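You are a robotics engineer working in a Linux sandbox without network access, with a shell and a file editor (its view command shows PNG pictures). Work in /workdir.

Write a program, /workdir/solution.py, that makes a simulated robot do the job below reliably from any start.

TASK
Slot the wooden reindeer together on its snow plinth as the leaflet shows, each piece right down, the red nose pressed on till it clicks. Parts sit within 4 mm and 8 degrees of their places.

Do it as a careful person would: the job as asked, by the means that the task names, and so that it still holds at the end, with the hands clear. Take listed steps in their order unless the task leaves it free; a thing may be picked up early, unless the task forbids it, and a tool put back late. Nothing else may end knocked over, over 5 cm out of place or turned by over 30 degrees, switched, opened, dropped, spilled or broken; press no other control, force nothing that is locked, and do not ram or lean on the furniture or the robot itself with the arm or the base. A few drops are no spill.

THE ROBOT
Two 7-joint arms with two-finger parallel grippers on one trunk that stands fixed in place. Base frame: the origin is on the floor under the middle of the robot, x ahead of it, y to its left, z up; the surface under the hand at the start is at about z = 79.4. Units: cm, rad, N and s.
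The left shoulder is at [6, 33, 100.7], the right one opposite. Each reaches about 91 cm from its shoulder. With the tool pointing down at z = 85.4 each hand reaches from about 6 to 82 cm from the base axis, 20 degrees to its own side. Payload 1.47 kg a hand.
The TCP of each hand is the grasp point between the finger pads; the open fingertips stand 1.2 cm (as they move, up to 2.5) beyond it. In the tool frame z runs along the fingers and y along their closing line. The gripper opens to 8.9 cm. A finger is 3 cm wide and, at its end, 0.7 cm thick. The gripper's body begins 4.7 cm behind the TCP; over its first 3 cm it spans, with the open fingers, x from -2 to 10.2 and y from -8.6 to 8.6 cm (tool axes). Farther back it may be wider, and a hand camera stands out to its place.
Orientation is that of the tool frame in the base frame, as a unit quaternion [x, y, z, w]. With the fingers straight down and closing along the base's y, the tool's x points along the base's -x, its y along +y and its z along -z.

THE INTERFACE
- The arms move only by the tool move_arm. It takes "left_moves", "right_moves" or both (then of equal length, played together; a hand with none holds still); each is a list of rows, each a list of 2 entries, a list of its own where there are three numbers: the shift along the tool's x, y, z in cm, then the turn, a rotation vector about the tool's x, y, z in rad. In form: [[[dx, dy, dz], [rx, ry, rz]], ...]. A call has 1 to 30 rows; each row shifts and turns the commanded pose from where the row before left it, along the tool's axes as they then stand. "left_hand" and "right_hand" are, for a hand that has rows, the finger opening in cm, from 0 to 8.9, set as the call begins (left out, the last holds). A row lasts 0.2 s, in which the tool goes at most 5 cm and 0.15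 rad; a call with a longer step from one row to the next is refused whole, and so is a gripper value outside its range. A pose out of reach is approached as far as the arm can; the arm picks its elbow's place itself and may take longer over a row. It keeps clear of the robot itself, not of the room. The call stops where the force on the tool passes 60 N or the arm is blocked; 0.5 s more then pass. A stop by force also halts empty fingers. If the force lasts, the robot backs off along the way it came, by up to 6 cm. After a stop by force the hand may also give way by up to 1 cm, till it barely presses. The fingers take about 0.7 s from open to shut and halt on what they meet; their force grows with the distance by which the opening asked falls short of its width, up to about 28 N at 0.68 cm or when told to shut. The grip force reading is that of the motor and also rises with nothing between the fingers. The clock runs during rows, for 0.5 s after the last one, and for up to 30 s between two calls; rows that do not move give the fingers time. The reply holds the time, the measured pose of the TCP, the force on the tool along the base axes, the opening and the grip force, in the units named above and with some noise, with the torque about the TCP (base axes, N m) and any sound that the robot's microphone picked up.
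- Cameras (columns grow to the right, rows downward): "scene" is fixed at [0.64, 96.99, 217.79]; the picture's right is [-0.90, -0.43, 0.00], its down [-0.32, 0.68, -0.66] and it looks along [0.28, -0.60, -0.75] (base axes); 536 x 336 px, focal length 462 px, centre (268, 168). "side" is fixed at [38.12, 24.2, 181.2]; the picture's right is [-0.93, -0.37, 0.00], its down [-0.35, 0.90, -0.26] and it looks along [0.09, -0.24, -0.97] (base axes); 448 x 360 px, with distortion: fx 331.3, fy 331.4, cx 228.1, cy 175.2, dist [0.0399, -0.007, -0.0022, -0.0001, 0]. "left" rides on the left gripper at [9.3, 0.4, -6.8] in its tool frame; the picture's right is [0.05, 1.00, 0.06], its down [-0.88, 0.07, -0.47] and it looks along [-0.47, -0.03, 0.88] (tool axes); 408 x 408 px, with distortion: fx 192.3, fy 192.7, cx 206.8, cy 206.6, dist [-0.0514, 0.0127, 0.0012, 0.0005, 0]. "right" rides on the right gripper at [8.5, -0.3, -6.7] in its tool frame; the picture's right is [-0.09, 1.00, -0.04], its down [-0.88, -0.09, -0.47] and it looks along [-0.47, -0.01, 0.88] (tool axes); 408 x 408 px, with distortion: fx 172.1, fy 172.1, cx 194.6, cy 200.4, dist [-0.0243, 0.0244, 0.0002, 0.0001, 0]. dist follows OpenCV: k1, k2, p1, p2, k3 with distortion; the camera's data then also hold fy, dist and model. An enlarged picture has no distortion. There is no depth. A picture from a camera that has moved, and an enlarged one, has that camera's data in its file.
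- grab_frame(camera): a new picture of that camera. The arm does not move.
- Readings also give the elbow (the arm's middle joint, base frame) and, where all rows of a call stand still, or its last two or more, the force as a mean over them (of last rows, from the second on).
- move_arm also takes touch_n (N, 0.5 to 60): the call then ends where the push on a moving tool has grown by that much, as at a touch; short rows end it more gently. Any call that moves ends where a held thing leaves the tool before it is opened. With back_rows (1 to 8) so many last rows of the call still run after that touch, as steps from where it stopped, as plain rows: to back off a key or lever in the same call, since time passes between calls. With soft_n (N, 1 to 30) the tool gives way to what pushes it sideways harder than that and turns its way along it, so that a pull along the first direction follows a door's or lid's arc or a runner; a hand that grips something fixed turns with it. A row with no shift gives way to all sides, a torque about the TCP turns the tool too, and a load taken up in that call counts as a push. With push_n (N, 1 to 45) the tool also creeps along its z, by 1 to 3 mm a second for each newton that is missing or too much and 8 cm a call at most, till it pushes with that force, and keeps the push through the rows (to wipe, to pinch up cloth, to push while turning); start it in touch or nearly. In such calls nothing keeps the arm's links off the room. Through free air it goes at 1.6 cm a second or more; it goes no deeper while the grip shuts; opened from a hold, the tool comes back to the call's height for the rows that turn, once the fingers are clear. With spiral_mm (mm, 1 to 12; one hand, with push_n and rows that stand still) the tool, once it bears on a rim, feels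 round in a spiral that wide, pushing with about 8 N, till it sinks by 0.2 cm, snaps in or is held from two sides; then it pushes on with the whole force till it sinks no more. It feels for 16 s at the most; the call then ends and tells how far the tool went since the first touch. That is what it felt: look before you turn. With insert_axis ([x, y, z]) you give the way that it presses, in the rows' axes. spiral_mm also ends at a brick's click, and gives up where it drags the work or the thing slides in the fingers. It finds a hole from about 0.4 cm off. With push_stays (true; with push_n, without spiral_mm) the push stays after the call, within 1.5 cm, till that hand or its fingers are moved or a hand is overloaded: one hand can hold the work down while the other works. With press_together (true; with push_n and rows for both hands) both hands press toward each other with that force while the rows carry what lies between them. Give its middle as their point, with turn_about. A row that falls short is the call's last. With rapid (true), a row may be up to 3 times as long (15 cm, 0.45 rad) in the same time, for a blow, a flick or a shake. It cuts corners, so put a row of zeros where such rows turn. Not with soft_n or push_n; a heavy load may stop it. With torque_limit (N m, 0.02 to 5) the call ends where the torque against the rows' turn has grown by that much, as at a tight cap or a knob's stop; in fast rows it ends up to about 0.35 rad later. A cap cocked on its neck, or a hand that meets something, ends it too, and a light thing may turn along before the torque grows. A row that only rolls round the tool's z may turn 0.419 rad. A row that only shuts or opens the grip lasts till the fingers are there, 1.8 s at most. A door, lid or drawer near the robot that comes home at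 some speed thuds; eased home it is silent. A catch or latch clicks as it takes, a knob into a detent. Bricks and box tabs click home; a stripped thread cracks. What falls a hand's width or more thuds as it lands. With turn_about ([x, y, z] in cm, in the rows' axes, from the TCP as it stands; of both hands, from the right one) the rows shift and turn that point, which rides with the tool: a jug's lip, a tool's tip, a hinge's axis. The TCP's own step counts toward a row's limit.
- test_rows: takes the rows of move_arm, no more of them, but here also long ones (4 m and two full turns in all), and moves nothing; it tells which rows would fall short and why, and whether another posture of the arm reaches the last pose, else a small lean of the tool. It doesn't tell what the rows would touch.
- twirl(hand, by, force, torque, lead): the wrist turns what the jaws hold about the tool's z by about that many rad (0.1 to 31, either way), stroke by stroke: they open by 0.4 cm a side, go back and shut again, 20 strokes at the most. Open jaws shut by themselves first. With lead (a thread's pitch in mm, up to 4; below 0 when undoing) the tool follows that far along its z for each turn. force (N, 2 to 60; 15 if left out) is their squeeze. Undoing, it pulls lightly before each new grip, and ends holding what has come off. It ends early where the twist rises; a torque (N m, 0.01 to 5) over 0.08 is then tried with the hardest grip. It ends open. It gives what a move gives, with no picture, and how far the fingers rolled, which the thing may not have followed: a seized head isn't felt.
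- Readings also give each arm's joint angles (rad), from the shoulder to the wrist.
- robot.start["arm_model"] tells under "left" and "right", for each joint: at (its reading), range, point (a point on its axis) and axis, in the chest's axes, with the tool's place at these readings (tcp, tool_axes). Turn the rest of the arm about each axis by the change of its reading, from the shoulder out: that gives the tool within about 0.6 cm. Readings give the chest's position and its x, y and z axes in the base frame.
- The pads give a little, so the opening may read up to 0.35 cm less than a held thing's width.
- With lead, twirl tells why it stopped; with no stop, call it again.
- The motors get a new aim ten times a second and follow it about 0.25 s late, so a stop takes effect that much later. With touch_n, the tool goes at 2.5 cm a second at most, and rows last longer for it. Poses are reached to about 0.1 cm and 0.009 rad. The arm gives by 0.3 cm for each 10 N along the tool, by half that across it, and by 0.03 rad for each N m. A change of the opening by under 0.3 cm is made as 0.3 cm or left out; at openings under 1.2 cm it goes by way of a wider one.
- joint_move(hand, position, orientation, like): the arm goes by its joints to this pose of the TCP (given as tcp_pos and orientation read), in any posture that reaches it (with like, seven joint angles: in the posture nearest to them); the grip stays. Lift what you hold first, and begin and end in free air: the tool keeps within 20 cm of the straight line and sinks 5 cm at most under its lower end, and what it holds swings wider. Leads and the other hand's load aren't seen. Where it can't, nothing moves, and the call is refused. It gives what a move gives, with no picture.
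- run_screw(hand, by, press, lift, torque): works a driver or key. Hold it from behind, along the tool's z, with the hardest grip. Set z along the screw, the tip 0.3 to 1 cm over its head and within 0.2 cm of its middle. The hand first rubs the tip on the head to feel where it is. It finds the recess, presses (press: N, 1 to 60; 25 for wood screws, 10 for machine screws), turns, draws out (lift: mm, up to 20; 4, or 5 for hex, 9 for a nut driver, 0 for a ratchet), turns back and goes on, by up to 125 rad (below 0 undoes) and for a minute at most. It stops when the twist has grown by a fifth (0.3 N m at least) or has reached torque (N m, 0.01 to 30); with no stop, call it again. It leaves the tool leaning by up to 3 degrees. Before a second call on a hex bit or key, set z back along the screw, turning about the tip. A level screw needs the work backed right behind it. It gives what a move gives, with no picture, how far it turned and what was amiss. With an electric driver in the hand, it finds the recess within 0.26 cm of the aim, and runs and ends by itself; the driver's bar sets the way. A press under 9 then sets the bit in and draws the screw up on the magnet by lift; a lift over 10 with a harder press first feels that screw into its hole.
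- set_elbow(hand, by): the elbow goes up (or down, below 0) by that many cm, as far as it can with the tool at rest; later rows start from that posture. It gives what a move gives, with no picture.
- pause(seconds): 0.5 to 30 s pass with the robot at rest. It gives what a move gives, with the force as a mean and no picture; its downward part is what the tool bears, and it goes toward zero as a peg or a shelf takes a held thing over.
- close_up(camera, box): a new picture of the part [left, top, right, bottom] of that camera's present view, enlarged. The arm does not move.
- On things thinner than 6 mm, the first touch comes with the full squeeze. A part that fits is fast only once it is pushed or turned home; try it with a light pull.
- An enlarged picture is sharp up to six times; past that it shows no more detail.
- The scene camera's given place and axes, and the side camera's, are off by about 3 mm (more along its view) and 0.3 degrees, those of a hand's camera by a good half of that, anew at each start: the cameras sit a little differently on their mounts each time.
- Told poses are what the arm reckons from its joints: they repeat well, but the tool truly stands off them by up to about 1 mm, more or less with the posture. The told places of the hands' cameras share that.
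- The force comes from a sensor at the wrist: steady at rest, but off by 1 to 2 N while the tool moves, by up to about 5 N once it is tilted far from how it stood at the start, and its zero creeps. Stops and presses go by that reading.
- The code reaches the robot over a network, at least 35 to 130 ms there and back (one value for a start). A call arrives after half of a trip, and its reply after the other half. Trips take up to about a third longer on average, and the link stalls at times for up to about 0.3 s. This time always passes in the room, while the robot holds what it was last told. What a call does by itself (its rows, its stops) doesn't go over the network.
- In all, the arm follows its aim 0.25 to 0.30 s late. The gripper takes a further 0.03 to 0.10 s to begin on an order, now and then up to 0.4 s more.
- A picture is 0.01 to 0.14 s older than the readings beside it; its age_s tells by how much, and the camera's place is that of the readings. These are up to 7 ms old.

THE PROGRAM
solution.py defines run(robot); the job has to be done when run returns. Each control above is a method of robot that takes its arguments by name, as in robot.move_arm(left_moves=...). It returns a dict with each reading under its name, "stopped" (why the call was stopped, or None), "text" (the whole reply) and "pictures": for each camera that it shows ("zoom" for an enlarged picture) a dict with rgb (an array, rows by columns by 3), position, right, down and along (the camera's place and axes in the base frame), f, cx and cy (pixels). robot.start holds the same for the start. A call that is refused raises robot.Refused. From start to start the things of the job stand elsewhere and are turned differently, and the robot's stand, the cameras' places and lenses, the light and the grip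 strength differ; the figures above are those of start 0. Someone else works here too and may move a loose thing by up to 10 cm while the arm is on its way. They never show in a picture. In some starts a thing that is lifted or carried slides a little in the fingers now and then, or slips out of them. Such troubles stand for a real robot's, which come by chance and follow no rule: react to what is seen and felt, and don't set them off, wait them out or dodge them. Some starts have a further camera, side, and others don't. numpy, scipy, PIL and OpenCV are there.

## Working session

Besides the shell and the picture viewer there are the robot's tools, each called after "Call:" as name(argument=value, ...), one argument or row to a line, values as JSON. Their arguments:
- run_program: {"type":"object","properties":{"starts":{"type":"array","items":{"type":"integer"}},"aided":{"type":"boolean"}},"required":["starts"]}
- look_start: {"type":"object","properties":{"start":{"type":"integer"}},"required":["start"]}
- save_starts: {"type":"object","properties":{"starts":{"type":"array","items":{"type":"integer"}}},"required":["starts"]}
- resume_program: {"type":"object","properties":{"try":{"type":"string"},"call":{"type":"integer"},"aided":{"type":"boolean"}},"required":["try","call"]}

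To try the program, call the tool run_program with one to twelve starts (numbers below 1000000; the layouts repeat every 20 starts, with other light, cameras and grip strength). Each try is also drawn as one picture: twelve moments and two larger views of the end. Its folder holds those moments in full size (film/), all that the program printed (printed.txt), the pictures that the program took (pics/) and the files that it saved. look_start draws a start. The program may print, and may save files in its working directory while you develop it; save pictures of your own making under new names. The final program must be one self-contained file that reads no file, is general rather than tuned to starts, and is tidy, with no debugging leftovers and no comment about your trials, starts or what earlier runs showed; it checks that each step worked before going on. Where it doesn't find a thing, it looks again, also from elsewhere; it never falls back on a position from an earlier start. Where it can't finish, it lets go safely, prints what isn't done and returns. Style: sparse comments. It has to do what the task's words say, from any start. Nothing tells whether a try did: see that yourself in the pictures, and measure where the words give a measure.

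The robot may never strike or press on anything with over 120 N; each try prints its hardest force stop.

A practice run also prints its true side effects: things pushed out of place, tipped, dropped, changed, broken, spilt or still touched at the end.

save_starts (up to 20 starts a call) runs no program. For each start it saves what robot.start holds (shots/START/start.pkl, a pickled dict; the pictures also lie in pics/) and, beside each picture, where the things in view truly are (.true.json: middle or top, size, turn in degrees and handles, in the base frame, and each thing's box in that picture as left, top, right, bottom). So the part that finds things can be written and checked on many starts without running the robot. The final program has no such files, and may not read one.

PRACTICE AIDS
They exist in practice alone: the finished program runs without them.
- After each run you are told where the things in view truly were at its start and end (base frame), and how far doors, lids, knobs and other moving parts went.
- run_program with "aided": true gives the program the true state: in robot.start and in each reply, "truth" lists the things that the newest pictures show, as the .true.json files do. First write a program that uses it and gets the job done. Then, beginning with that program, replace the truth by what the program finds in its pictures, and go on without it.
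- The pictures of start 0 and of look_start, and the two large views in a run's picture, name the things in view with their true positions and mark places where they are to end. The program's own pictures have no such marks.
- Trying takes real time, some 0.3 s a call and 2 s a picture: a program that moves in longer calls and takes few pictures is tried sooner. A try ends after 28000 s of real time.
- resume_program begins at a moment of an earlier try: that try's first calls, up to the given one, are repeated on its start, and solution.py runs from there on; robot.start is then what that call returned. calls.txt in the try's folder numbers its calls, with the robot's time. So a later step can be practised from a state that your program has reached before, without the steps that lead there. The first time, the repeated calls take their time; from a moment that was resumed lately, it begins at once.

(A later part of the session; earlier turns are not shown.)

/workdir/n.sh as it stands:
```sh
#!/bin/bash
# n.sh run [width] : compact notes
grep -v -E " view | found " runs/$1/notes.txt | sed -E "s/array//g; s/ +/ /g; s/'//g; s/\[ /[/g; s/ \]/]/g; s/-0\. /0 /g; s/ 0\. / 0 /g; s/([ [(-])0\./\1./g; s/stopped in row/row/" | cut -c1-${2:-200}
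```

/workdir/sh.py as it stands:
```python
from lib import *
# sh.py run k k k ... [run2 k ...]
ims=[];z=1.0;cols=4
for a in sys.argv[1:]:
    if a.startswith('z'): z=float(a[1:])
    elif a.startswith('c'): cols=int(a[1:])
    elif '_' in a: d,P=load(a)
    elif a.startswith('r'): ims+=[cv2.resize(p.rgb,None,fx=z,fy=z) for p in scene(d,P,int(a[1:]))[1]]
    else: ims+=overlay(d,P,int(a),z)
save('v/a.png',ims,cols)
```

Call:
run_program(
  starts=[1,3,5,6,9,17],
  aided=true,
)

```text
start 1: the program ran to its end; ended at 380 s after 232 calls; force stops 0; side effects: none; picture: runs/010_start1/film.png
truly, at the start (base frame, cm): pair of legs middle [68.8, 27.5, 78.1], turned 6.0 degrees; pair of legs middle [65.3, 14.4, 78.1], turned 20.0 degrees; reindeer rib middle [57.5, 29.1, 75.3], turned 68.0 degrees; reindeer rib middle [56.3, 16.7, 75.3], turned 76.0 degrees; red saddle middle [48.8, 24.6, 75.6], turned 76.0 degrees; white tail middle [37.8, -14.8, 75.2], turned 76.0 degrees; pair of ears middle [36.3, -27.3, 74.3], turned 82.0 degrees; pair of antlers middle [46.8, -24.3, 77.1], turned 77.0 degrees; reindeer body middle [54.7, -27.4, 78.1], turned -104.0 degrees; red nose middle [41.3, -4.1, 73.5], turned -19.0 degrees; reindeer leaflet middle [82.1, -14.4, 84.7], turned -121.0 degrees; snow plinth middle [55.6, -2.2, 73.5], turned -104.0 degrees; reindeer board middle [51.1, -2.1, 72.9], turned -104.0 degrees; brass candle cup middle [55.6, -53.4, 74.2], turned -157.0 degrees; beeswax candle middle [66.6, -59.5, 77.1], turned -157.0 degrees; brass candle cup middle [59.3, -61.8, 74.2], turned -91.0 degrees
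truly, at the end (base frame, cm): pair of legs middle [56.9, 2.9, 78.7], turned -14.0 degrees; pair of legs middle [54.5, -7.0, 78.7], turned -14.0 degrees; reindeer rib middle [57.5, 29.1, 75.3], turned 68.0 degrees; reindeer rib middle [55.1, -4.5, 83.5], turned -14.0 degrees; red saddle middle [48.8, 24.6, 75.6], turned 76.0 degrees; white tail middle [37.8, -14.8, 75.2], turned 76.0 degrees; pair of ears middle [36.3, -27.3, 74.3], turned 82.0 degrees; pair of antlers middle [46.8, -24.3, 77.1], turned 77.0 degrees; reindeer body middle [55.0, -4.8, 85.9], turned -104.0 degrees; red nose middle [52.6, -14.8, 91.0], turned -9.0 degrees; snow plinth middle [55.7, -2.0, 73.5], turned -104.0 degrees; reindeer board middle [51.1, -2.1, 72.9], turned -104.0 degrees; reindeer leaflet middle [82.1, -14.4, 84.7], turned -121.0 degrees
Traceback (most recent call last):
  File "solution.py", line 1786, in run
    try: _run(robot)
         ~~~~^^^^^^^
  File "solution.py", line 1748, in run
    if not any(builder.attempt(step) for _ in range(8)):
           ~~~^^^^^^^^^^^^^^^^^^^^^^^^^^^^^^^^^^^^^^^^^
  File "solution.py", line 1748, in <genexpr>
    if not any(builder.attempt(step) for _ in range(8)):
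               ~~~~~~~~~~~~~~~^^^^^^
  File "solution.py", line 1741, in attempt
    raise Trouble('the %s does not sit right' % step.name)
<run_path>.Trouble: the front rib does not sit right

start 3: the program ran to its end; ended at 288 s after 193 calls; force stops 0; side effects: the hand isn't clear of deer body; picture: runs/010_start3/film.png
truly, at the start (base frame, cm): pair of legs middle [64.3, 23.5, 78.8], turned 93.0 degrees; pair of legs middle [64.6, 15.8, 78.8], turned 157.0 degrees; reindeer rib middle [55.6, 26.7, 76.1], turned 95.0 degrees; reindeer rib middle [54.2, 17.4, 76.1], turned 89.0 degrees; red saddle middle [47.9, 21.8, 76.4], turned 83.0 degrees; white tail middle [42.0, -17.5, 76.0], turned 83.0 degrees; pair of ears middle [41.9, -29.8, 75.1], turned 77.0 degrees; pair of antlers middle [49.9, -26.1, 77.9], turned 83.0 degrees; reindeer body middle [59.7, -27.7, 78.8], turned -97.0 degrees; red nose middle [36.8, -12.6, 73.5], turned 140.0 degrees; reindeer board middle [53.2, -3.7, 73.7], turned -97.0 degrees; snow plinth middle [57.6, -3.3, 74.3], turned -97.0 degrees; reindeer leaflet middle [83.2, -9.9, 85.3], turned -103.0 degrees
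truly, at the end (base frame, cm): pair of legs middle [58.7, 1.4, 79.4], turned 173.0 degrees; pair of legs middle [57.4, -8.4, 79.4], turned 173.0 degrees; reindeer rib middle [55.7, 26.7, 76.1], turned 95.0 degrees; reindeer rib middle [54.3, 17.4, 76.1], turned 89.0 degrees; red saddle middle [47.9, 21.8, 76.4], turned 83.0 degrees; white tail middle [42.0, -17.5, 76.0], turned 83.0 degrees; pair of ears middle [41.9, -29.9, 75.1], turned 77.0 degrees; pair of antlers middle [50.0, -26.2, 77.9], turned 83.0 degrees; reindeer body middle [57.7, -6.3, 86.5], turned -97.0 degrees; red nose middle [56.5, -16.2, 91.6], turned -133.0 degrees; snow plinth middle [58.0, -3.5, 74.3], turned -97.0 degrees; reindeer board middle [53.3, -3.7, 73.7], turned -97.0 degrees; reindeer leaflet middle [83.2, -9.9, 85.3], turned -103.0 degrees
):
  File "solution.py", line 1786, in run
    try: _run(robot)
         ~~~~^^^^^^^
  File "solution.py", line 1748, in run
    if not any(builder.attempt(step) for _ in range(8)):
           ~~~^^^^^^^^^^^^^^^^^^^^^^^^^^^^^^^^^^^^^^^^^
  File "solution.py", line 1748, in <genexpr>
    if not any(builder.attempt(step) for _ in range(8)):
               ~~~~~~~~~~~~~~~^^^^^^
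  File "solution.py", line 1729, in attempt
    arm = self.click_nose(arm, part, grasp)
  File "solution.py", line 1686, in click_nose
    raise Trouble('the nose did not click')
<run_path>.Trouble: the nose did not click

start 5: the program ran to its end; ended at 154 s after 114 calls; force stops 0; side effects: deer legs is still touched; picture: runs/010_start5/film.png
truly, at the start (base frame, cm): pair of legs middle [54.5, 25.0, 88.5], turned -98.0 degrees; pair of legs middle [52.8, 12.6, 88.5], turned 132.0 degrees; reindeer rib middle [43.8, 26.8, 85.5], turned 81.0 degrees; reindeer rib middle [41.7, 15.9, 85.5], turned 81.0 degrees; red saddle middle [35.6, 22.0, 85.8], turned 81.0 degrees; white tail middle [28.7, -17.8, 85.4], turned 81.0 degrees; pair of ears middle [26.7, -31.1, 84.4], turned 81.0 degrees; pair of antlers middle [38.6, -25.3, 87.4], turned 98.0 degrees; reindeer body middle [46.5, -28.6, 88.4], turned -99.0 degrees; red nose middle [25.3, -12.8, 83.5], turned -179.0 degrees; snow plinth middle [44.9, -3.7, 83.5], turned -99.0 degrees; reindeer board middle [40.4, -4.0, 82.8], turned -99.0 degrees; reindeer leaflet middle [69.4, -4.4, 95.3], turned -90.0 degrees
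truly, at the end (base frame, cm): pair of legs middle [45.6, 1.3, 91.7], turned 172.0 degrees; pair of legs middle [44.1, -8.6, 89.1], turned 172.0 degrees; reindeer rib middle [43.9, 26.8, 85.5], turned 81.0 degrees; reindeer rib middle [41.7, 15.9, 85.5], turned 81.0 degrees; red saddle middle [35.6, 22.0, 85.8], turned 81.0 degrees; white tail middle [28.7, -17.8, 85.4], turned 81.0 degrees; pair of ears middle [26.7, -31.1, 84.4], turned 81.0 degrees; pair of antlers middle [38.6, -25.3, 87.4], turned 98.0 degrees; reindeer body middle [46.5, -28.6, 88.4], turned -99.0 degrees; red nose middle [25.4, -12.8, 83.5], turned -179.0 degrees; snow plinth middle [44.9, -3.7, 83.5], turned -98.0 degrees; reindeer board middle [40.5, -4.0, 82.8], turned -99.0 degrees; reindeer leaflet middle [69.4, -4.4, 95.3], turned -90.0 degrees
n(robot)
         ~~~~^^^^^^^
  File "solution.py", line 1748, in run
    if not any(builder.attempt(step) for _ in range(8)):
           ~~~^^^^^^^^^^^^^^^^^^^^^^^^^^^^^^^^^^^^^^^^^
  File "solution.py", line 1748, in <genexpr>
    if not any(builder.attempt(step) for _ in range(8)):
               ~~~~~~~~~~~~~~~^^^^^^
  File "solution.py", line 1720, in attempt
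    self.insert(step, part, plan, watching)
    ~~~~~~~~~~~^^^^^^^^^^^^^^^^^^^^^^^^^^^^
  File "solution.py", line 1620, in insert
    raise Trouble('the %s did not go in' % step.name)
<run_path>.Trouble: the hind legs did not go in

start 6: the program ran to its end; ended at 238 s after 156 calls; force stops 0; side effects: deer nose is still touched; picture: runs/010_start6/film.png
truly, at the start (base frame, cm): pair of legs middle [71.6, 18.0, 71.6], turned -17.0 degrees; pair of legs middle [66.9, 10.4, 71.6], turned 175.0 degrees; reindeer rib middle [65.3, 23.7, 68.8], turned 55.0 degrees; reindeer rib middle [59.0, 14.8, 68.8], turned 55.0 degrees; red saddle middle [55.1, 24.2, 69.1], turned 55.0 degrees; white tail middle [30.3, -7.0, 68.7], turned 62.0 degrees; pair of ears middle [26.7, -17.1, 67.7], turned 66.0 degrees; pair of antlers middle [35.2, -17.6, 70.6], turned 55.0 degrees; reindeer body middle [44.4, -24.0, 71.5], turned -124.0 degrees; red nose middle [31.2, -1.4, 66.9], turned 3.0 degrees; reindeer leaflet middle [65.4, -20.4, 77.6], turned -124.0 degrees; snow plinth middle [52.0, -1.5, 66.9], turned -125.0 degrees; reindeer board middle [48.1, 0.1, 66.3], turned -125.0 degrees; beeswax candle middle [44.0, -50.5, 70.2], turned -172.0 degrees
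truly, at the end (base frame, cm): pair of legs middle [54.7, 2.4, 72.1], turned -35.0 degrees; pair of legs middle [49.3, -5.4, 72.1], turned 145.0 degrees; reindeer rib middle [65.3, 23.7, 68.8], turned 55.0 degrees; reindeer rib middle [59.0, 14.8, 68.8], turned 55.0 degrees; red saddle middle [55.1, 24.2, 69.1], turned 55.0 degrees; white tail middle [30.3, -7.0, 68.7], turned 62.0 degrees; pair of ears middle [26.7, -17.1, 67.7], turned 66.0 degrees; pair of antlers middle [35.2, -17.6, 70.6], turned 55.0 degrees; reindeer body middle [50.5, -3.7, 79.3], turned -125.0 degrees; red nose middle [45.2, -11.3, 85.5], turned 13.0 degrees; snow plinth middle [52.0, -1.5, 66.9], turned -125.0 degrees; reindeer board middle [48.1, 0.1, 66.3], turned -125.0 degrees; reindeer leaflet middle [65.4, -20.4, 77.6], turned -124.0 degrees; beeswax candle middle [44.0, -50.5, 70.2], turned -172.0 degrees; brass candle cup middle [37.1, -49.7, 67.7], turned -179.0 degrees
ile "solution.py", line 1748, in run
    if not any(builder.attempt(step) for _ in range(8)):
           ~~~^^^^^^^^^^^^^^^^^^^^^^^^^^^^^^^^^^^^^^^^^
  File "solution.py", line 1748, in <genexpr>
    if not any(builder.attempt(step) for _ in range(8)):
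               ~~~~~~~~~~~~~~~^^^^^^
  File "solution.py", line 1720, in attempt
    self.insert(step, part, plan, watching)
    ~~~~~~~~~~~^^^^^^^^^^^^^^^^^^^^^^^^^^^^
  File "solution.py", line 1604, in insert
    raise Trouble('the %s and its place were not both seen' % step.name)
<run_path>.Trouble: the nose and its place were not both seen

start 9: the program ran to its end; ended at 163 s after 104 calls; force stops 0; side effects: the hand isn't clear of deer legs; picture: runs/010_start9/film.png
truly, at the start (base frame, cm): pair of legs middle [61.2, 32.5, 85.7], turned 105.0 degrees; pair of legs middle [65.3, 23.5, 85.7], turned -15.0 degrees; reindeer rib middle [51.3, 30.8, 82.7], turned 95.0 degrees; reindeer rib middle [56.4, 19.3, 82.7], turned 104.0 degrees; red saddle middle [46.7, 22.7, 83.0], turned 103.0 degrees; white tail middle [54.6, -20.4, 82.6], turned 104.0 degrees; pair of ears middle [59.4, -33.3, 81.6], turned 110.0 degrees; pair of antlers middle [66.4, -26.3, 84.6], turned 102.0 degrees; reindeer body middle [77.3, -24.0, 85.7], turned -76.0 degrees; red nose middle [53.3, -14.5, 80.7], turned -75.0 degrees; reindeer board middle [60.9, -1.4, 80.0], turned -76.0 degrees; snow plinth middle [65.3, 0.7, 80.7], turned -76.0 degrees
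truly, at the end (base frame, cm): pair of legs middle [63.9, 6.1, 86.3], turned -166.0 degrees; pair of legs middle [66.6, -4.6, 86.3], turned 14.0 degrees; reindeer rib middle [51.3, 30.8, 82.7], turned 95.0 degrees; reindeer rib middle [56.4, 19.3, 82.7], turned 104.0 degrees; red saddle middle [46.7, 22.7, 83.0], turned 103.0 degrees; white tail middle [54.6, -20.4, 82.6], turned 104.0 degrees; pair of ears middle [59.4, -33.3, 81.6], turned 110.0 degrees; pair of antlers middle [66.4, -26.3, 84.6], turned 102.0 degrees; reindeer body middle [77.3, -24.0, 85.7], turned -76.0 degrees; red nose middle [53.3, -14.5, 80.7], turned -75.0 degrees; snow plinth middle [65.2, 0.7, 80.7], turned -76.0 degrees; reindeer board middle [60.9, -1.4, 80.0], turned -76.0 degrees; reindeer leaflet middle [94.8, -4.7, 93.2], turned -73.0 degrees
: _run(robot)
         ~~~~^^^^^^^
  File "solution.py", line 1748, in run
    if not any(builder.attempt(step) for _ in range(8)):
           ~~~^^^^^^^^^^^^^^^^^^^^^^^^^^^^^^^^^^^^^^^^^
  File "solution.py", line 1748, in <genexpr>
    if not any(builder.attempt(step) for _ in range(8)):
               ~~~~~~~~~~~~~~~^^^^^^
  File "solution.py", line 1706, in attempt
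    part, plan = self.choose(step)
                 ~~~~~~~~~~~^^^^^^
  File "solution.py", line 1702, in choose
    raise Trouble('no grasp was found for the %s' % step.name)
<run_path>.Trouble: no grasp was found for the body

start 17: the program ran to its end; ended at 284 s after 184 calls; force stops 0; side effects: the hand isn't clear of deer legs; picture: runs/010_start17/film.png
truly, at the start (base frame, cm): pair of legs middle [80.0, 32.5, 85.4], turned 12.0 degrees; pair of legs middle [78.0, 22.5, 85.4], turned 163.0 degrees; reindeer rib middle [70.3, 35.4, 82.3], turned 76.0 degrees; reindeer rib middle [67.3, 23.3, 82.3], turned 76.0 degrees; red saddle middle [59.3, 31.7, 82.6], turned 76.0 degrees; white tail middle [48.1, -10.3, 82.2], turned 76.0 degrees; pair of ears middle [43.2, -23.3, 81.1], turned 86.0 degrees; pair of antlers middle [55.7, -20.7, 84.3], turned 76.0 degrees; reindeer body middle [68.5, -22.9, 85.3], turned -105.0 degrees; red nose middle [50.6, -2.9, 80.2], turned -159.0 degrees; reindeer board middle [62.0, 3.3, 79.6], turned -104.0 degrees; snow plinth middle [66.8, 3.3, 80.2], turned -104.0 degrees
truly, at the end (base frame, cm): pair of legs middle [68.1, 8.1, 86.0], turned -13.0 degrees; pair of legs middle [65.6, -2.4, 86.0], turned 167.0 degrees; reindeer rib middle [70.3, 35.4, 82.3], turned 76.0 degrees; reindeer rib middle [67.4, 23.3, 82.3], turned 76.0 degrees; red saddle middle [59.3, 31.6, 82.6], turned 76.0 degrees; white tail middle [48.1, -10.3, 82.2], turned 76.0 degrees; pair of ears middle [43.2, -23.3, 81.1], turned 86.0 degrees; pair of antlers middle [55.7, -20.7, 84.3], turned 76.0 degrees; reindeer body middle [66.1, -0.1, 93.9], turned -103.0 degrees; red nose middle [63.6, -10.7, 99.6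], turned -150.0 degrees; snow plinth middle [66.8, 2.8, 80.2], turned -103.0 degrees; reindeer board middle [62.0, 3.3, 79.6], turned -104.0 degrees; reindeer leaflet middle [90.3, -7.1, 92.6], turned -98.0 degrees
):
  File "solution.py", line 1786, in run
    try: _run(robot)
         ~~~~^^^^^^^
  File "solution.py", line 1748, in run
    if not any(builder.attempt(step) for _ in range(8)):
           ~~~^^^^^^^^^^^^^^^^^^^^^^^^^^^^^^^^^^^^^^^^^
  File "solution.py", line 1748, in <genexpr>
    if not any(builder.attempt(step) for _ in range(8)):
               ~~~~~~~~~~~~~~~^^^^^^
  File "solution.py", line 1729, in attempt
    arm = self.click_nose(arm, part, grasp)
  File "solution.py", line 1686, in click_nose
    raise Trouble('the nose did not click')
<run_path>.Trouble: the nose did not click
```

```bash
cd /workdir && ./n.sh 010_start1 230 | sed -n '1,200p' | grep -v "^ *File\|^ *~\|^Trace" | tail -75
```

```text
 146.2 measure #6 [(190, .89), (180, .99)] [([.01, .01, -.04, 0 , 0 , .21])] [.07 -.06 -.01]
 148.0 piece legs .92 [. .01 0 .03 .05 -.08] [. 0 .] [. 0 .] [(91, .85), (289, .95)] (true, ([.02, 0 , .03]), 0)
 148.0 measure #7 [(173, .94), (174, .93)] [([-.01, 0 , .01, 0 , 0 , -.02])] [.06 -.06 .]
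 151.4 ! left move_arm [.2 -.5 -.6] row 5 (left hand): touch
 151.4 down [.06 1.2 .01]
 153.1 piece legs .94 [0 -.01 -.02 -.07 .03 -.01] [. 0 .] [. 0 .] [(88, .93), (269, .94)] (true, ([.03, -.03, -.06]), 0)
 153.1 measure #8 [(181, .93), (181, .98)] [([-.14, -.08, -.01, 0 , 0 , .21])] [.06 -.06 -.01]
 154.7 piece legs .94 [0 .01 .03 0 -.04 .02] [. 0 .] [. 0 .] [(91, .91), (293, .95)] (true, ([.03, 0 , -.05]), 0)
 154.7 measure #9 [(164, .95), (175, .94)] [([-.01, 0 , 0 , 0 , 0 , -.02])] [.06 -.06 -.01]
 158.8 ! left move_arm [.5 -.1 .4] row 9 (left hand): touch
 158.8 down [.06 .17 .01]
 162.1 piece legs .98 [-.01 .07 -.04 .7 -.75 -.64] [. 0 .] [. 0 .] [(113, .93), (282, 1.0)] (true, ([.02, .06, -.05]), 0)
 162.1 measure #10 [(165, .98), (156, .98)] [([-.04, .07, .01, 0 , 0 , .14])] [.06 -.05 -.01]
 162.1 SEATED hind legs .04 .13 .86
 162.1 plan body right faces .54 .54 .58 tip [2.67 0 2.78] 1.85 .51 pick [.24 .97 -.] [0 0 -1.] put [.23 .97 .] [.01 0 -1.] [31 9 3 3] .32
 177.4 confirm body #11 .84 [337] [-.04 .09 .01 -.26 .05 .05]
 182.8 grip .6 .58 [-1. .5 -.3] [.02 .01 .]
 190.2 piece body .83 [.02 .07 .06 -.32 .1 -.21] [. 0 .] [. 0 .] [(144, .78), (365, .85)] (true, ([.02, .13, -.15]), 0)
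 190.2 measure #12 [(138, .9), (58, .91), (326, .88), (257, .94)] [([-.08, 0 , .04, .12, .17, -.19]), ([-.06, 0 , .05, -.15, .48, .27])] [.07 .07 .04]
 192.2 piece body .84 [-.01 -.01 .02 -.13 .1 .05] [. 0 .] [. 0 .] [(166, .84), (371, .84)] (true, ([.01, .09, -.1]), 0)
 192.2 measure #13 [(140, .95), (87, .94), (308, .88), (242, .98)] [([.01, -.03, -.06, .07, .05, .06]), ([-.02, -.04, -.04, -.18, .12, .07])] [.05 .08 .02]
 198.7 ! right move_arm [-.2 .1 1.3] row 20 (right hand): touch
 198.7 down [.1 .11 .]
 202.0 piece body .8 [.08 -.04 -.08 -.26 .2 -.18] [. 0 .] [. 0 .] [(278, .94), (448, .71)] (true, ([-.03, .05, -.13]), 0)
 202.0 measure #14 [(151, .91), (110, .95), (239, .81), (191, .97)] [([. , -.01, .02, .07, .15, .19]), ([.01, -.01, .01, -.03, .12, .1])] [.04 .05 -.]
 202.0 SEATED body .01 .04 .24
 202.0 plan nose right ball .5 .0 1.95 tip [. 0 .18] .4 1.08 pick [.38 .92 .] [. 0 -1.] put [.24 .97 .] [-.01 0 -1.] [80 48 42 3] .66
 217.2 confirm nose #15 .88 [48] [-.01 -.07 .02 0 . .]
 220.8 grip 1.93 1.95 [.3 .2 -.1] [.04 -.07 .09]
 228.3 piece nose .92 [.03 -.08 -.15 0 . .] [. 0 .] [. 0 .] [(35, .89), (15, .75)] (true, ([0 , -.07, -.29]), 0)
 228.3 measure #16 [(75, .96), (148, .95)] [([.14, -.03, .04, .02, .08, .08])] [-.01 .06 -.07]
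 230.1 piece nose .8 [.02 .01 0 0 . .] [. 0 .] [. 0 .] [(36, .83), (15, .55)] (true, ([.04, -.11, -.23]), 0)
 230.1 measure #17 [(69, .94), (144, .93)] [([.03, .03, .03, -.01, .02, .01])] [-.01 .03 -.05]
 234.2 down [.02 .21 .]
 234.2 crowded left
 245.0 ! left move_arm [.6 .1 .9] row 13 (left hand): touch
 248.1 ! right move_arm [-1.2 -3.4 4.3] heard: snap
 248.1 nose 6 [-1.2 -3.4 4.3] [-.8 3.6 11.7] [52.52 -14.8 92.82] [57.04 3.11 87.6]
 254.7 crowded left
 263.9 piece nose 1.0 [-.04 -.16 -.1 0 0 .] [. 0 .] [. 0 .] [(39, 1.0)] (true, ([-.02, -.13, -.24]), 0)
 263.9 measure #18 [(150, .94)] [([.01, .05, .01, -.13, -.02, -.54])] [0 .01 -.02]
 263.9 SEATED nose .15 .11 .0
 263.9 plan rib left faces 1.83 1.1 .58 tip [-1.86 0 1.9] .69 .13 pick [.23 .94 -.25] [-.06 -.24 -.97] put [-.94 .24 -.24] [.23 -.06 -.97] [1200 899 502 862] 11.52
 287.1 confirm rib #19 .96 [75] [.05 .02 -.01 -.51 .01 -.54]
 291.9 grip .6 .58 [.8 -.2 .5] [.07 .11 -.04]
 299.5 ! left joint_move [.3 -1.6 -.2] heard: thud | stopped (left hand): the held thing left the tool; the commanded pose is now the measured one
 299.5 SLIPPED the rib slipped out of the fingers [-12.77 -4.37 27.54]
 309.6 confirm antlers #20 .0 [] [. 0 . 0 . .]
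 309.6 confirm saddle #21 .78 [102, 118, 77] [.02 .04 .04 .29 -.06 .26]
 309.6 confirm rib #22 .82 [66, 151] [.11 .04 .08 .45 .03 -.21]
 309.6 confirm ears #23 .0 [] [. 0 . 0 . .]
 309.6 FOUND rib .87 [-17.92 3.15 1.25] y [.02 -.4 .92] z [0 -.92 -.4] (true, ([-.14, .05, .02]), 110)
 309.6 search rib [-25.13 -1.13 -16.49 7.51] #24
 309.6 plan rib left edges 2.34 1.7 4.69 tip [-.14 .57 1.73] .83 .48 pick [.41 .01 .91] [.91 -.09 -.4] put [.04 .7 -.72] [-.3 -.68 -.67] [1148 536 430 47] 7.0
 342.6 confirm rib #25 .79 [148] [.03 -.02 -.09 -.03 .14 -.04]
 350.2 grip 4.72 4.69 [1.8 -.4 .3] [-.13 .05 -.39]
 360.1 piece rib .74 [-.05 -.5 .1 -3.6 .54 1.55] [0 0 -.] [-.05 -.19 -.] [(96, .39), (139, .99)] (true, ([-.11, -.3 , -.]), 3)
 360.1 measure #26 [(149, .81), (421, .97)] [([.16, -.04, .19, -.47, -.37, -.29])] [.2 -.28 .03]
 363.2 piece rib .61 [-.01 -.02 -.1 -2.8 .45 1.4] [. 0 .] [. 0 .] [(130, .6), (163, .61)] (true, ([-.06, -.18, -.09]), 1)
 363.2 measure #27 [(109, .71), (412, .96)] [([-.02, -.01, .05, -.48, -.2 , -.06])] [.25 -.24 .03]
 365.9 piece rib .73 [. .15 -.01 1.28 -.14 -.47] [. 0 .] [. 0 .] [(128, .7), (156, .75)] (true, ([-.04, -.05, -.11]), 3)
 365.9 measure #28 [(154, .67), (417, .76)] [([-.11, 0 , .04, .18, -.17, .32])] [.22 -.14 -.04]
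 368.7 piece rib .77 [-.05 -.15 -.17 1.63 -.11 -.92] [. 0 .] [. 0 .] [(130, .53), (166, .95)] (true, ([-.09, -.27, -.23]), 2)
 368.7 measure #29 [(168, .8), (426, .61)] [([.2 , .02, .13, 1.01, .07, .49])] [.2 -.29 -.32]
 376.4 ! left move_arm [1.6 -.1 1.3] row 20 (left hand): touch
 376.4 down [.01 -.83 .]
 379.7 piece rib .6 [.04 .36 .43 -.2 .42 -.35] [. 0 .] [. 0 .] [(75, .67), (116, .56)] (true, ([.04, .16, .14]), 0)
 379.7 measure #30 [(167, .57), (314, .13)] [([-.14, .03, .11, -.31, -.27, .2])] [.06 -.04 .06]
 379.7 Traceback (most recent call last):
 try: _run(robot)
 if not any(builder.attempt(step) for _ in range(8)):
 if not any(builder.attempt(step) for _ in range(8)):
 raise Trouble(the %s does not sit right % step.name)
<run_path>.Trouble: the front rib does not sit right
```

```bash
cd /workdir && cat > n.sh <<'E'
#!/bin/bash
# n.sh run [width] [from time]: compact notes
grep -v -E " view | found |^ +(File|try|if|for|raise|~|\^|[a-z_, ]+=|self)|Traceback" runs/$1/notes.txt | awk -v t=${3:-0} '$1+0>=t || $1+0==0' | sed -E "s/array//g; s/ +/ /g; s/'//g; s/\[ /[/g; s/ \]/]/g; s/-0\. /0 /g; s/ 0\. / 0 /g; s/([ [(-])0\./\1./g; s/stopped in row/row/; s/[(),]//g; s/\[-?\.? ?0? 0 -?\.\] \[-?\.? ?0? 0 -?\.\] //" | cut -c1-${2:-200}
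E
for s in 3 17; do echo == $s; ./n.sh 010_start$s 200 195; done
```

```text
== 3
 205.9 confirm nose #13 .96 [48] [-.05 .06 -.07 0 . .]
 209.6 grip 1.84 1.89 [-.3 .1 -.2] [.04 -.03 .03]
 217.9 piece nose .81 [-.09 .04 -.12 0 . .] [34 .88 19 .65] true [-.02 .06 -.11] 0
 217.9 measure #14 [74 .96 161 .94] [[.04 .03 .01 .06 .17 -.01]] [-.02 .03 -.08]
 219.7 piece nose .77 [-.01 -.03 .03 0 . .] [33 .88 19 .55] true [.06 .03 -.04] 1
 219.7 measure #15 [68 .96 158 .94] [[.04 .03 .02 .01 .02 -.02]] [-.02 .01 -.05]
 223.7 down [.06 .24 .]
 223.7 crowded left
 231.0 ! left move_arm [-.5 .2 .3] row 13 left hand: touch
 234.0 nose 6 [-1.9 -3. 6.4] [-2. 3.3 11.2] [56.01 -16.7 93.51] [58.5 1.82 88.19]
 237.0 nose 10 [-1.9 -4.1 9.7] [-1.9 4.1 11.] [56.04 -16.66 93.51] [58.53 1.85 88.19]
 240.0 nose 15 [-2.5 -5.2 14.8] [-2.3 5. 14.1] [56.15 -16.68 93.44] [58.6 1.84 88.2]
 243.0 nose 20 [-1.7 -3.7 15.3] [-2.9 5.7 19.4] [56.11 -16.61 92.87] [58.59 1.74 88.19]
 265.6 ! left move_arm [. 0 .3] row 13 left hand: touch
 270.2 ! right move_arm [-.7 .2 .7] row 13 right hand: touch
 271.8 nose 10 [-1.9 -.9 10.2] [-1.9 1.9 11.7] [56.19 -15.86 94.8] [58.53 1.93 88.22]
 274.8 nose 20 [-3.2 -3.3 19.7] [-3.5 4.6 19.1] [56.31 -15.82 94.74] [58.69 1.94 88.24]
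 277.9 nose 30 [-4.4 -5. 29.3] [-5.1 7.2 28.1] [56.42 -15.8 94.64] [58.83 1.85 88.25]
 280.9 nose 42 [-6.7 -7.6 41.3] [-7.2 10.5 39.1] [56.61 -15.83 94.58] [59.04 1.83 88.24]
<run_path>.Trouble: the nose did not click

== 17
 200.6 confirm nose #13 1.0 [48] [.04 -.05 .08 0 . .]
 204.1 grip 2.03 2.07 [.1 .4 -.4] [-.04 .02 .01]
 210.9 piece nose .88 [.04 .01 .08 0 . .] [34 .82 15 .75] true [.06 -.01 -.08] 1
 210.9 measure #14 [67 .96 140 .89] [[.06 0  .14 .07 -.19 -.03]] [-.13 -.04 -.15]
 212.6 piece nose .92 [.01 .02 0 0 . .] [34 .88 15 .75] true [.02 -.04 -.14] 1
 212.6 measure #15 [61 .93 134 .88] [[-.05 .03 .04 .09 .08 -.03]] [-.11 -.03 -.12]
 216.5 down [.06 .35 .]
 216.5 crowded left
 225.6 ! left move_arm [-.3 -.2 .8] row 13 left hand: touch
 228.5 nose 6 [-.7 -2.1 6.2] [-2.3 2.6 11.5] [63.55 -10.4 101.34] [68.17 8.88 95.47]
 231.5 nose 10 [-1.1 -2.2 10.1] [-1.2 2. 11.1] [63.56 -10.35 101.32] [68.15 8.94 95.48]
 234.4 nose 15 [-2.1 -3.1 14.9] [-1.2 2.9 14.] [63.62 -10.38 101.28] [68.17 8.89 95.48]
 237.4 nose 20 [-1.1 -3.1 15.7] [-2.3 4.1 18.9] [63.66 -10.31 100.78] [68.17 8.84 95.47]
 261.4 ! left move_arm [.2 -.3 1.1] row 12 left hand: touch
 266.2 ! right move_arm [. .1 .2] row 12 right hand: touch
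 267.8 nose 10 [-.6 -.6 9.8] [-1.5 2.1 11.5] [63.65 -10.24 102.91] [68.13 8.73 95.5]
 270.8 nose 20 [-1.6 -2.2 19.9] [-2. 4. 19.2] [63.71 -10.25 102.85] [68.17 8.75 95.5]
 273.7 nose 30 [-2.2 -2.3 29.2] [-3.4 5.7 28.2] [63.79 -10.27 102.77] [68.26 8.63 95.48]
 276.7 nose 42 [-4.3 -5.1 41.] [-4.9 9.1 40.2] [63.83 -10.36 102.71] [68.4 8.56 95.52]
<run_path>.Trouble: the nose did not click
```

```bash
cd /workdir && echo == 5; ./n.sh 010_start5 200 0 | tail -42; echo == 6;  ./n.sh 010_start6 200 0 | tail -8; echo == 9;  ./n.sh 010_start9 200 0 | tail -4
```

```text
== 5
 47.7 plan legs left faces .42 .32 .58 tip [. 0 8.02] 2.0 2.0 pick [.67 -.74 -.] [0 0 -1.] put [.99 -.15 .01] [.01 0 -1.] [6 6 6 2] 1.04
 79.8 confirm legs #1 .87 [118] [. -.01 .01 -.09 -.13 .21]
 84.7 grip .55 .58 [-.1 .2 .3] [-.02 .01 -.04]
 93.1 piece legs .96 [-.07 .03 .07 -.08 .43 -.17] [76 .84 221 1.0] true [.01 .05 .14] 0
 93.1 measure #2 [178 .95 276 1.0] [[0  .03 .07 0  0  .01]] [.04 -.03 .14]
 95.0 piece legs .97 [.04 -.01 .01 -.05 -.12 -.03] [81 .85 267 1.0] true [.03 .06 .16] 0
 95.0 measure #3 [162 .96 268 1.0] [[.01 .03 0  0  0  -.05]] [.06 -.04 .14]
 99.4 ! left move_arm [.2 .1 .4] row 10 left hand: touch
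 99.4 down [.02 .01 .]
 102.7 piece legs .97 [-.04 .01 .09 .1 .22 -.27] [103 .92 255 .99] true [.06 -.04 .19] 0
 102.7 measure #4 [181 .98 256 1.0] [[.01 -.02 .01 0  0  .15]] [.05 -.06 .15]
 102.7 SEATED front legs .02 .1 .37
 102.7 plan legs left faces .56 .32 .58 tip [. 0 8.02] 2.0 2.0 pick [-.14 -.99 -.] [0 0 -1.] put [-.99 .15 -.01] [.01 0 -1.] [30 30 30 3] .32
 102.7 crowded right
 115.0 confirm legs #5 .85 [119] [.07 -.03 .03 .05 .09 -.06]
 119.6 grip .55 .58 [-.1 -.1 .] [.04 .01 .01]
 127.3 piece legs .95 [-.09 -.03 -.02 .17 -.05 -.33] [74 .82 206 1.0] true [-.02 -.09 .02] 1
 127.3 measure #6 [184 .97 180 .99] [[.01 -.04 -.11 0  0  -.02]] [-.03 -.09 .05]
 129.2 piece legs .95 [.01 .03 .05 0 -.01 -.33] [80 .79 257 1.0] true [.01 -.04 .1] 1
 129.2 measure #7 [169 .98 172 .99] [[-.01 .02 .02 0  0  .05]] [-.01 -.09 .07]
 132.6 ! left move_arm [-.5 0 .4] row 6 left hand: touch
 132.6 down [.05 1.19 .01]
 134.3 piece legs .96 [-.04 -.01 -.03 .07 -.12 .04] [77 .83 229 1.0] true [-.05 -.06 .07] 1
 134.3 measure #8 [177 .96 181 .99] [[-.01 -.01 -.02 0  0  -.01]] [-.03 -.08 .05]
 135.9 piece legs .95 [.01 -.04 .03 -.07 .16 .02] [80 .8 258 .99] true [.06 -.07 .07] 1
 135.9 measure #9 [173 .99 171 .98] [[.01 0  -.01 0  0  -.01]] [-.02 -.09 .05]
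 139.3 ! left move_arm [-.4 -.2 -.3] row 6 left hand: touch
 139.3 down [.06 1.25 .]
 141.0 piece legs .95 [-.07 .04 -.03 .15 .25 -.08] [76 .83 225 1.0] true [.02 0  -.] 0
 141.0 measure #10 [180 .97 182 .98] [[-.01 0  .01 0  0  .02]] [-.02 -.08 .05]
 142.7 piece legs .95 [.01 .04 -.01 .17 .12 -.04] [79 .8 256 .99] true [.01 -.03 .] 1
 142.7 measure #11 [173 .96 172 .99] [[-.01 -.01 .01 0  0  -.02]] [-.03 -.08 .06]
 146.0 ! left move_arm [.1 -.2 -.3] row 6 left hand: touch
 146.0 down [.04 1.2 .01]
 147.7 piece legs .96 [.03 -.03 -.01 -.18 -.1 .07] [76 .86 226 1.0] true [-.04 -.03 -.02] 1
 147.7 measure #12 [176 .98 181 .99] [[.01 .03 -.01 0  0  -.03]] [-.03 -.08 .05]
 149.3 piece legs .94 [. -.03 .05 -.02 .11 .06] [80 .79 258 .99] true [.03 -.1  .04] 1
 149.3 measure #13 [170 .99 172 .97] [[.01 .01 .01 0  0  .]] [-.02 -.09 .06]
 152.8 ! left move_arm [-.3 -.3 .3] row 6 left hand: touch
 152.8 down [.03 1.2 .]
<run_path>.Trouble: the hind legs did not go in

== 6
 224.1 confirm nose #13 .98 [48] [-.02 -.07 -.01 0 . .]
 228.0 grip 1.8 1.83 [.1 -.4 .2] [.06 -.02 .09]
 235.5 piece nose .79 [.03 -.02 -.11 0 . .] [34 .82 14 .5] true [.02 -.03 -.14] 0
 235.5 measure #14 [72 .92 160 .91] [[-.39 -.02 -.03 -.05 .4  .17]] [.15 .23 -.28]
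 237.5 piece nose .56 [. 0 . 0 . .] [34 .5 5 .25] true [-.04 -.02 -.24] 1
 237.5 measure #15 [65 .95 163 .91] [[.3  .01 .07 0  .03 -.05]] [-.05 .06 -.17]
<run_path>.Trouble: the nose and its place were not both seen

== 9
 163.0 measure #8 [135 .98 132 .98] [[.04 -.04 .01 0  0  .13]] [.02 -.09 -.02]
 163.0 SEATED hind legs .05 .0 .5
 163.0 NO PLAN body [1042 595 592 0] 6.31
```

```bash
cd /workdir && ls runs/010_start3 runs/010_start3/film runs/010_start3/pics | head -70; python3 sh.py 010_start3 14 15 010_start17 14 15 010_start1 17 18 c4 z0.9; grep survey runs/010_start{1,3,17}/notes.txt | cut -c1-90
```

```text
runs/010_start3:
calls.txt
film
film.png
log.pkl
notes.txt
pics
printed.txt
solution.py

runs/010_start3/film:
00_0s.png
01_22s.png
02_44s.png
03_57s.png
04_90s.png
05_109s.png
06_131s.png
07_160s.png
08_192s.png
09_217s.png
10_258s.png
11_288s.png

runs/010_start3/pics:
000_left.json
000_left.png
000_right.json
000_right.png
000_scene.json
000_scene.png
000_side.json
000_side.png
007_zoom.json
007_zoom.png
010_zoom.json
010_zoom.png
016_zoom.json
016_zoom.png
022_zoom.json
022_zoom.png
025_zoom.json
025_zoom.png
029_zoom.json
029_zoom.png
032_zoom.json
032_zoom.png
036_zoom.json
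036_zoom.png
039_zoom.json
039_zoom.png
045_zoom.json
045_zoom.png
049_zoom.json
049_zoom.png
052_zoom.json
052_zoom.png
061_zoom.json
061_zoom.png
071_zoom.json
071_zoom.png
072_zoom.json
072_zoom.png
074_zoom.json
074_zoom.png
075_zoom.json
075_zoom.png
082_zoom.json
082_zoom.png
083_zoom.json
runs/010_start1/notes.txt:  59.7 survey #0 [97.29 91.46] [('body', 0.93), ('legs', 0.91), 
runs/010_start3/notes.txt:  58.9 survey #0 [94.58 90.37] [('body', 0.96), ('legs', 0.95), 
runs/010_start17/notes.txt:  59.6 survey #0 [103.61 100.81] [('body', 0.89), ('legs', 0.94
```

View /workdir/v/a.png

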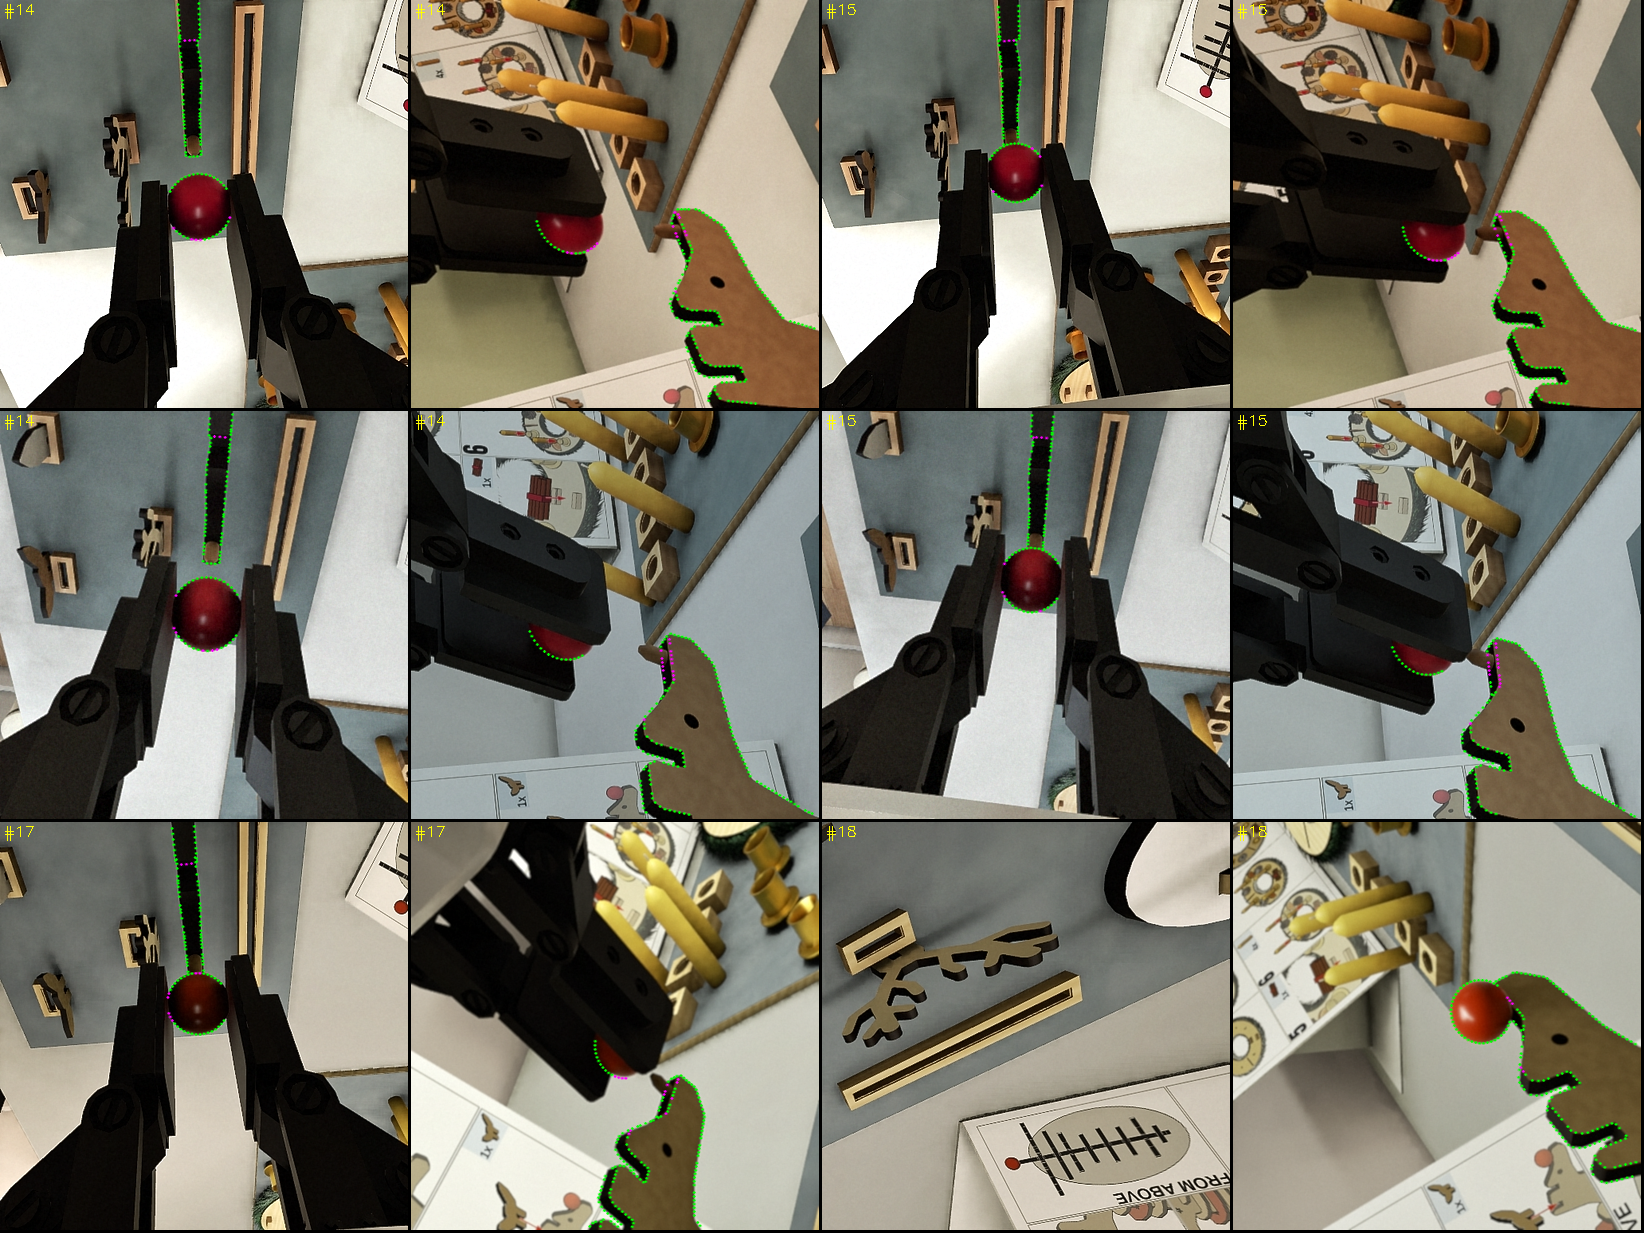

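```bash
cd /workdir && sed -n '140,175p' runs/010_start3/calls.txt | cut -c1-200; grep -n " 21[0-9]\.[0-9]" runs/010_start17/calls.txt | cut -c1-150; grep -rl "snap" runs/010_start3 runs/010_start17 | head
```

```text
140 205.9 s close_up
141 208.4 s move_arm
142 209.6 s move_arm
143 211.0 s move_arm
144 213.3 s move_arm
145 213.4 s test_rows
146 216.5 s move_arm
147 217.9 s move_arm
148 218.0 s close_up
149 218.1 s close_up
150 219.7 s move_arm
151 219.8 s close_up
152 219.8 s close_up
153 221.3 s move_arm
154 223.7 s move_arm
155 223.8 s test_rows
156 226.4 s move_arm
157 227.8 s move_arm
158 231.0 s move_arm
159 232.4 s move_arm
160 234.0 s move_arm
161 235.4 s move_arm
162 237.0 s move_arm
163 238.4 s move_arm
164 240.0 s move_arm
165 241.4 s move_arm
166 243.0 s move_arm
167 244.4 s move_arm
168 246.4 s move_arm
169 247.6 s move_arm
170 249.6 s move_arm
171 250.6 s move_arm
172 253.8 s joint_move
173 253.9 s test_rows
174 254.7 s move_arm
175 254.8 s test_rows
137:137 210.9 s move_arm
138:138 211.0 s close_up
139:139 211.1 s close_up
140:140 212.6 s move_arm
141:141 212.7 s close_up
142:142 212.8 s close_up
143:143 214.1 s move_arm
144:144 216.5 s move_arm
145:145 216.6 s test_rows
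runs/010_start3/solution.py
runs/010_start17/solution.py
```

```bash
cd /workdir && cat > solution.py <<'E'
import numpy as np
np.set_printoptions(precision=2,suppress=True)
def extra(r): return ' | '.join(l for l in r['text'].split('\n') if not l.startswith(('time','left','right','chest')))[:150]
def tr(r):
    return [(t['name'][-4:],t['centre'],t['tilt']) for t in r.get('truth') or [] if t['name'] in('red nose','reindeer body')]
def run(robot):
    r=robot.grab_frame(camera='left');print(tr(r))
    r=robot.move_arm(right_moves=[[[0,0,0.15],[0,0,0]]]*4)
    for i in range(16):
        r=robot.move_arm(right_moves=[[[0,0,0.07],[0,0,0]]]+[[[0,0,0],[0,0,0]]]*2)
        g=robot.grab_frame(camera='left') if i>7 else {}
        print(i,r['right_tcp_pos'],r['right_force'],extra(r),tr(g),extra(g) if g else '')
        if r['right_force'][2]>3.5: break
E
```

```text
(no output)
```

Call:
resume_program(
  try="010_start3",
  call=153,
  aided=true,
)

```text
start 3: the program ran to its end; ended at 241 s after 24 calls; force stops 0; side effects: deer nose is still touched; picture: runs/011_start3/film.png
truly, at the start (base frame, cm): pair of legs middle [64.3, 23.5, 78.8], turned 93.0 degrees; pair of legs middle [64.6, 15.8, 78.8], turned 157.0 degrees; reindeer rib middle [55.6, 26.7, 76.1], turned 95.0 degrees; reindeer rib middle [54.2, 17.4, 76.1], turned 89.0 degrees; red saddle middle [47.9, 21.8, 76.4], turned 83.0 degrees; white tail middle [42.0, -17.5, 76.0], turned 83.0 degrees; pair of ears middle [41.9, -29.8, 75.1], turned 77.0 degrees; pair of antlers middle [49.9, -26.1, 77.9], turned 83.0 degrees; reindeer body middle [59.7, -27.7, 78.8], turned -97.0 degrees; red nose middle [36.8, -12.6, 73.5], turned 140.0 degrees; reindeer board middle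 [53.2, -3.7, 73.7], turned -97.0 degrees; snow plinth middle [57.6, -3.3, 74.3], turned -97.0 degrees; reindeer leaflet middle [83.2, -9.9, 85.3], turned -103.0 degrees
truly, at the end (base frame, cm): pair of legs middle [58.2, 1.7, 79.4], turned 173.0 degrees; pair of legs middle [57.0, -8.1, 79.4], turned 173.0 degrees; reindeer rib middle [55.6, 26.7, 76.1], turned 95.0 degrees; reindeer rib middle [54.2, 17.4, 76.1], turned 89.0 degrees; red saddle middle [47.9, 21.8, 76.4], turned 83.0 degrees; white tail middle [42.0, -17.5, 76.0], turned 83.0 degrees; pair of ears middle [41.9, -29.8, 75.1], turned 77.0 degrees; pair of antlers middle [49.9, -26.1, 77.9], turned 83.0 degrees; reindeer body middle [57.3, -6.0, 86.5], turned -97.0 degrees; red nose middle [56.1, -16.0, 91.4], turned -137.0 degrees; snow plinth middle [57.6, -3.3, 74.3], turned -97.0 degrees; reindeer board middle [53.2, -3.7, 73.7], turned -97.0 degrees; reindeer leaflet middle [83.2, -9.9, 85.3], turned -103.0 degrees; beeswax candle middle [73.9, -52.8, 77.6], turned -125.0 degrees
[('body', [57.3, -6.1, 86.5], 0), ('nose', [56.1, -15.9, 92.8], 0)]
0 [55.96, -16.65, 94.11] [-0.4, 0.3, -0.3]  [] 
1 [55.96, -16.65, 94.11] [-0.6, 0.5, -0.2]  [] 
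2 [55.95, -16.64, 94.0] [-0.6, 0.3, -0.1]  [] 
3 [55.95, -16.68, 93.92] [-0.7, 0.2, -0.3]  [] 
4 [55.95, -16.69, 93.92] [-0.8, 0.1, -0.2]  [] 
5 [55.96, -16.67, 93.82] [-0.6, 0.0, -0.1]  [] 
6 [55.96, -16.66, 93.68] [-0.4, 0.2, -0.3]  [] 
7 [55.98, -16.68, 93.6] [-0.4, 0.3, -0.2]  [] 
8 [55.98, -16.68, 93.61] [-0.3, 0.2, -0.2]  [('body', [57.3, -6.0, 86.5], 0), ('nose', [56.0, -15.9, 91.6], 0)] taken
9 [55.97, -16.68, 93.52] [-0.4, 0.2, -0.1]  [('body', [57.3, -6.0, 86.5], 0), ('nose', [56.0, -15.9, 91.5], 0)] taken
10 [55.96, -16.68, 93.45] [-0.6, -0.1, 0.8]  [('body', [57.3, -6.0, 86.5], 1), ('nose', [56.0, -15.9, 91.5], 0)] taken
11 [55.97, -16.69, 93.42] [-0.7, -0.6, 1.9]  [('body', [57.3, -6.0, 86.5], 1), ('nose', [56.0, -15.9, 91.5], 0)] taken
12 [55.96, -16.69, 93.42] [-0.6, -0.4, 2.0]  [('body', [57.3, -6.0, 86.5], 1), ('nose', [56.0, -15.9, 91.4], 0)] taken
13 [55.97, -16.72, 93.37] [-0.8, -1.3, 3.4]  [('body', [57.3, -6.0, 86.5], 1), ('nose', [56.1, -16.0, 91.4], 0)] taken
14 [55.97, -16.72, 93.37] [-0.7, -1.2, 3.6]  [('body', [57.3, -6.0, 86.5], 1), ('nose', [56.1, -16.0, 91.4], 0)] taken
```

```bash
cd /workdir && cat > solution.py <<'E'
import numpy as np
np.set_printoptions(precision=2,suppress=True)
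def extra(r): return ' | '.join(l for l in r['text'].split('\n') if not l.startswith(('time','left','right','chest')))[:150]
def tr(r):
    return [(t['name'][-4:],t['centre'],t['tilt']) for t in r.get('truth') or [] if t['name'] in('red nose','reindeer body')]
def run(robot):
    r=robot.grab_frame(camera='right');print([t for t in r['truth'] if t['name']=='red nose'])
    for i in range(10):
        r=robot.move_arm(right_moves=[[[0,0,-0.15],[0,0,0]]]+[[[0,0,0],[0,0,0]]]*2)
        g=robot.grab_frame(camera='right') if i%3==0 else {}
        print(i,r['right_tcp_pos'],r['right_force'],r['left_force'],extra(r),tr(g))
        if r['right_force'][2]<-4: break
E
```

```text
(no output)
```

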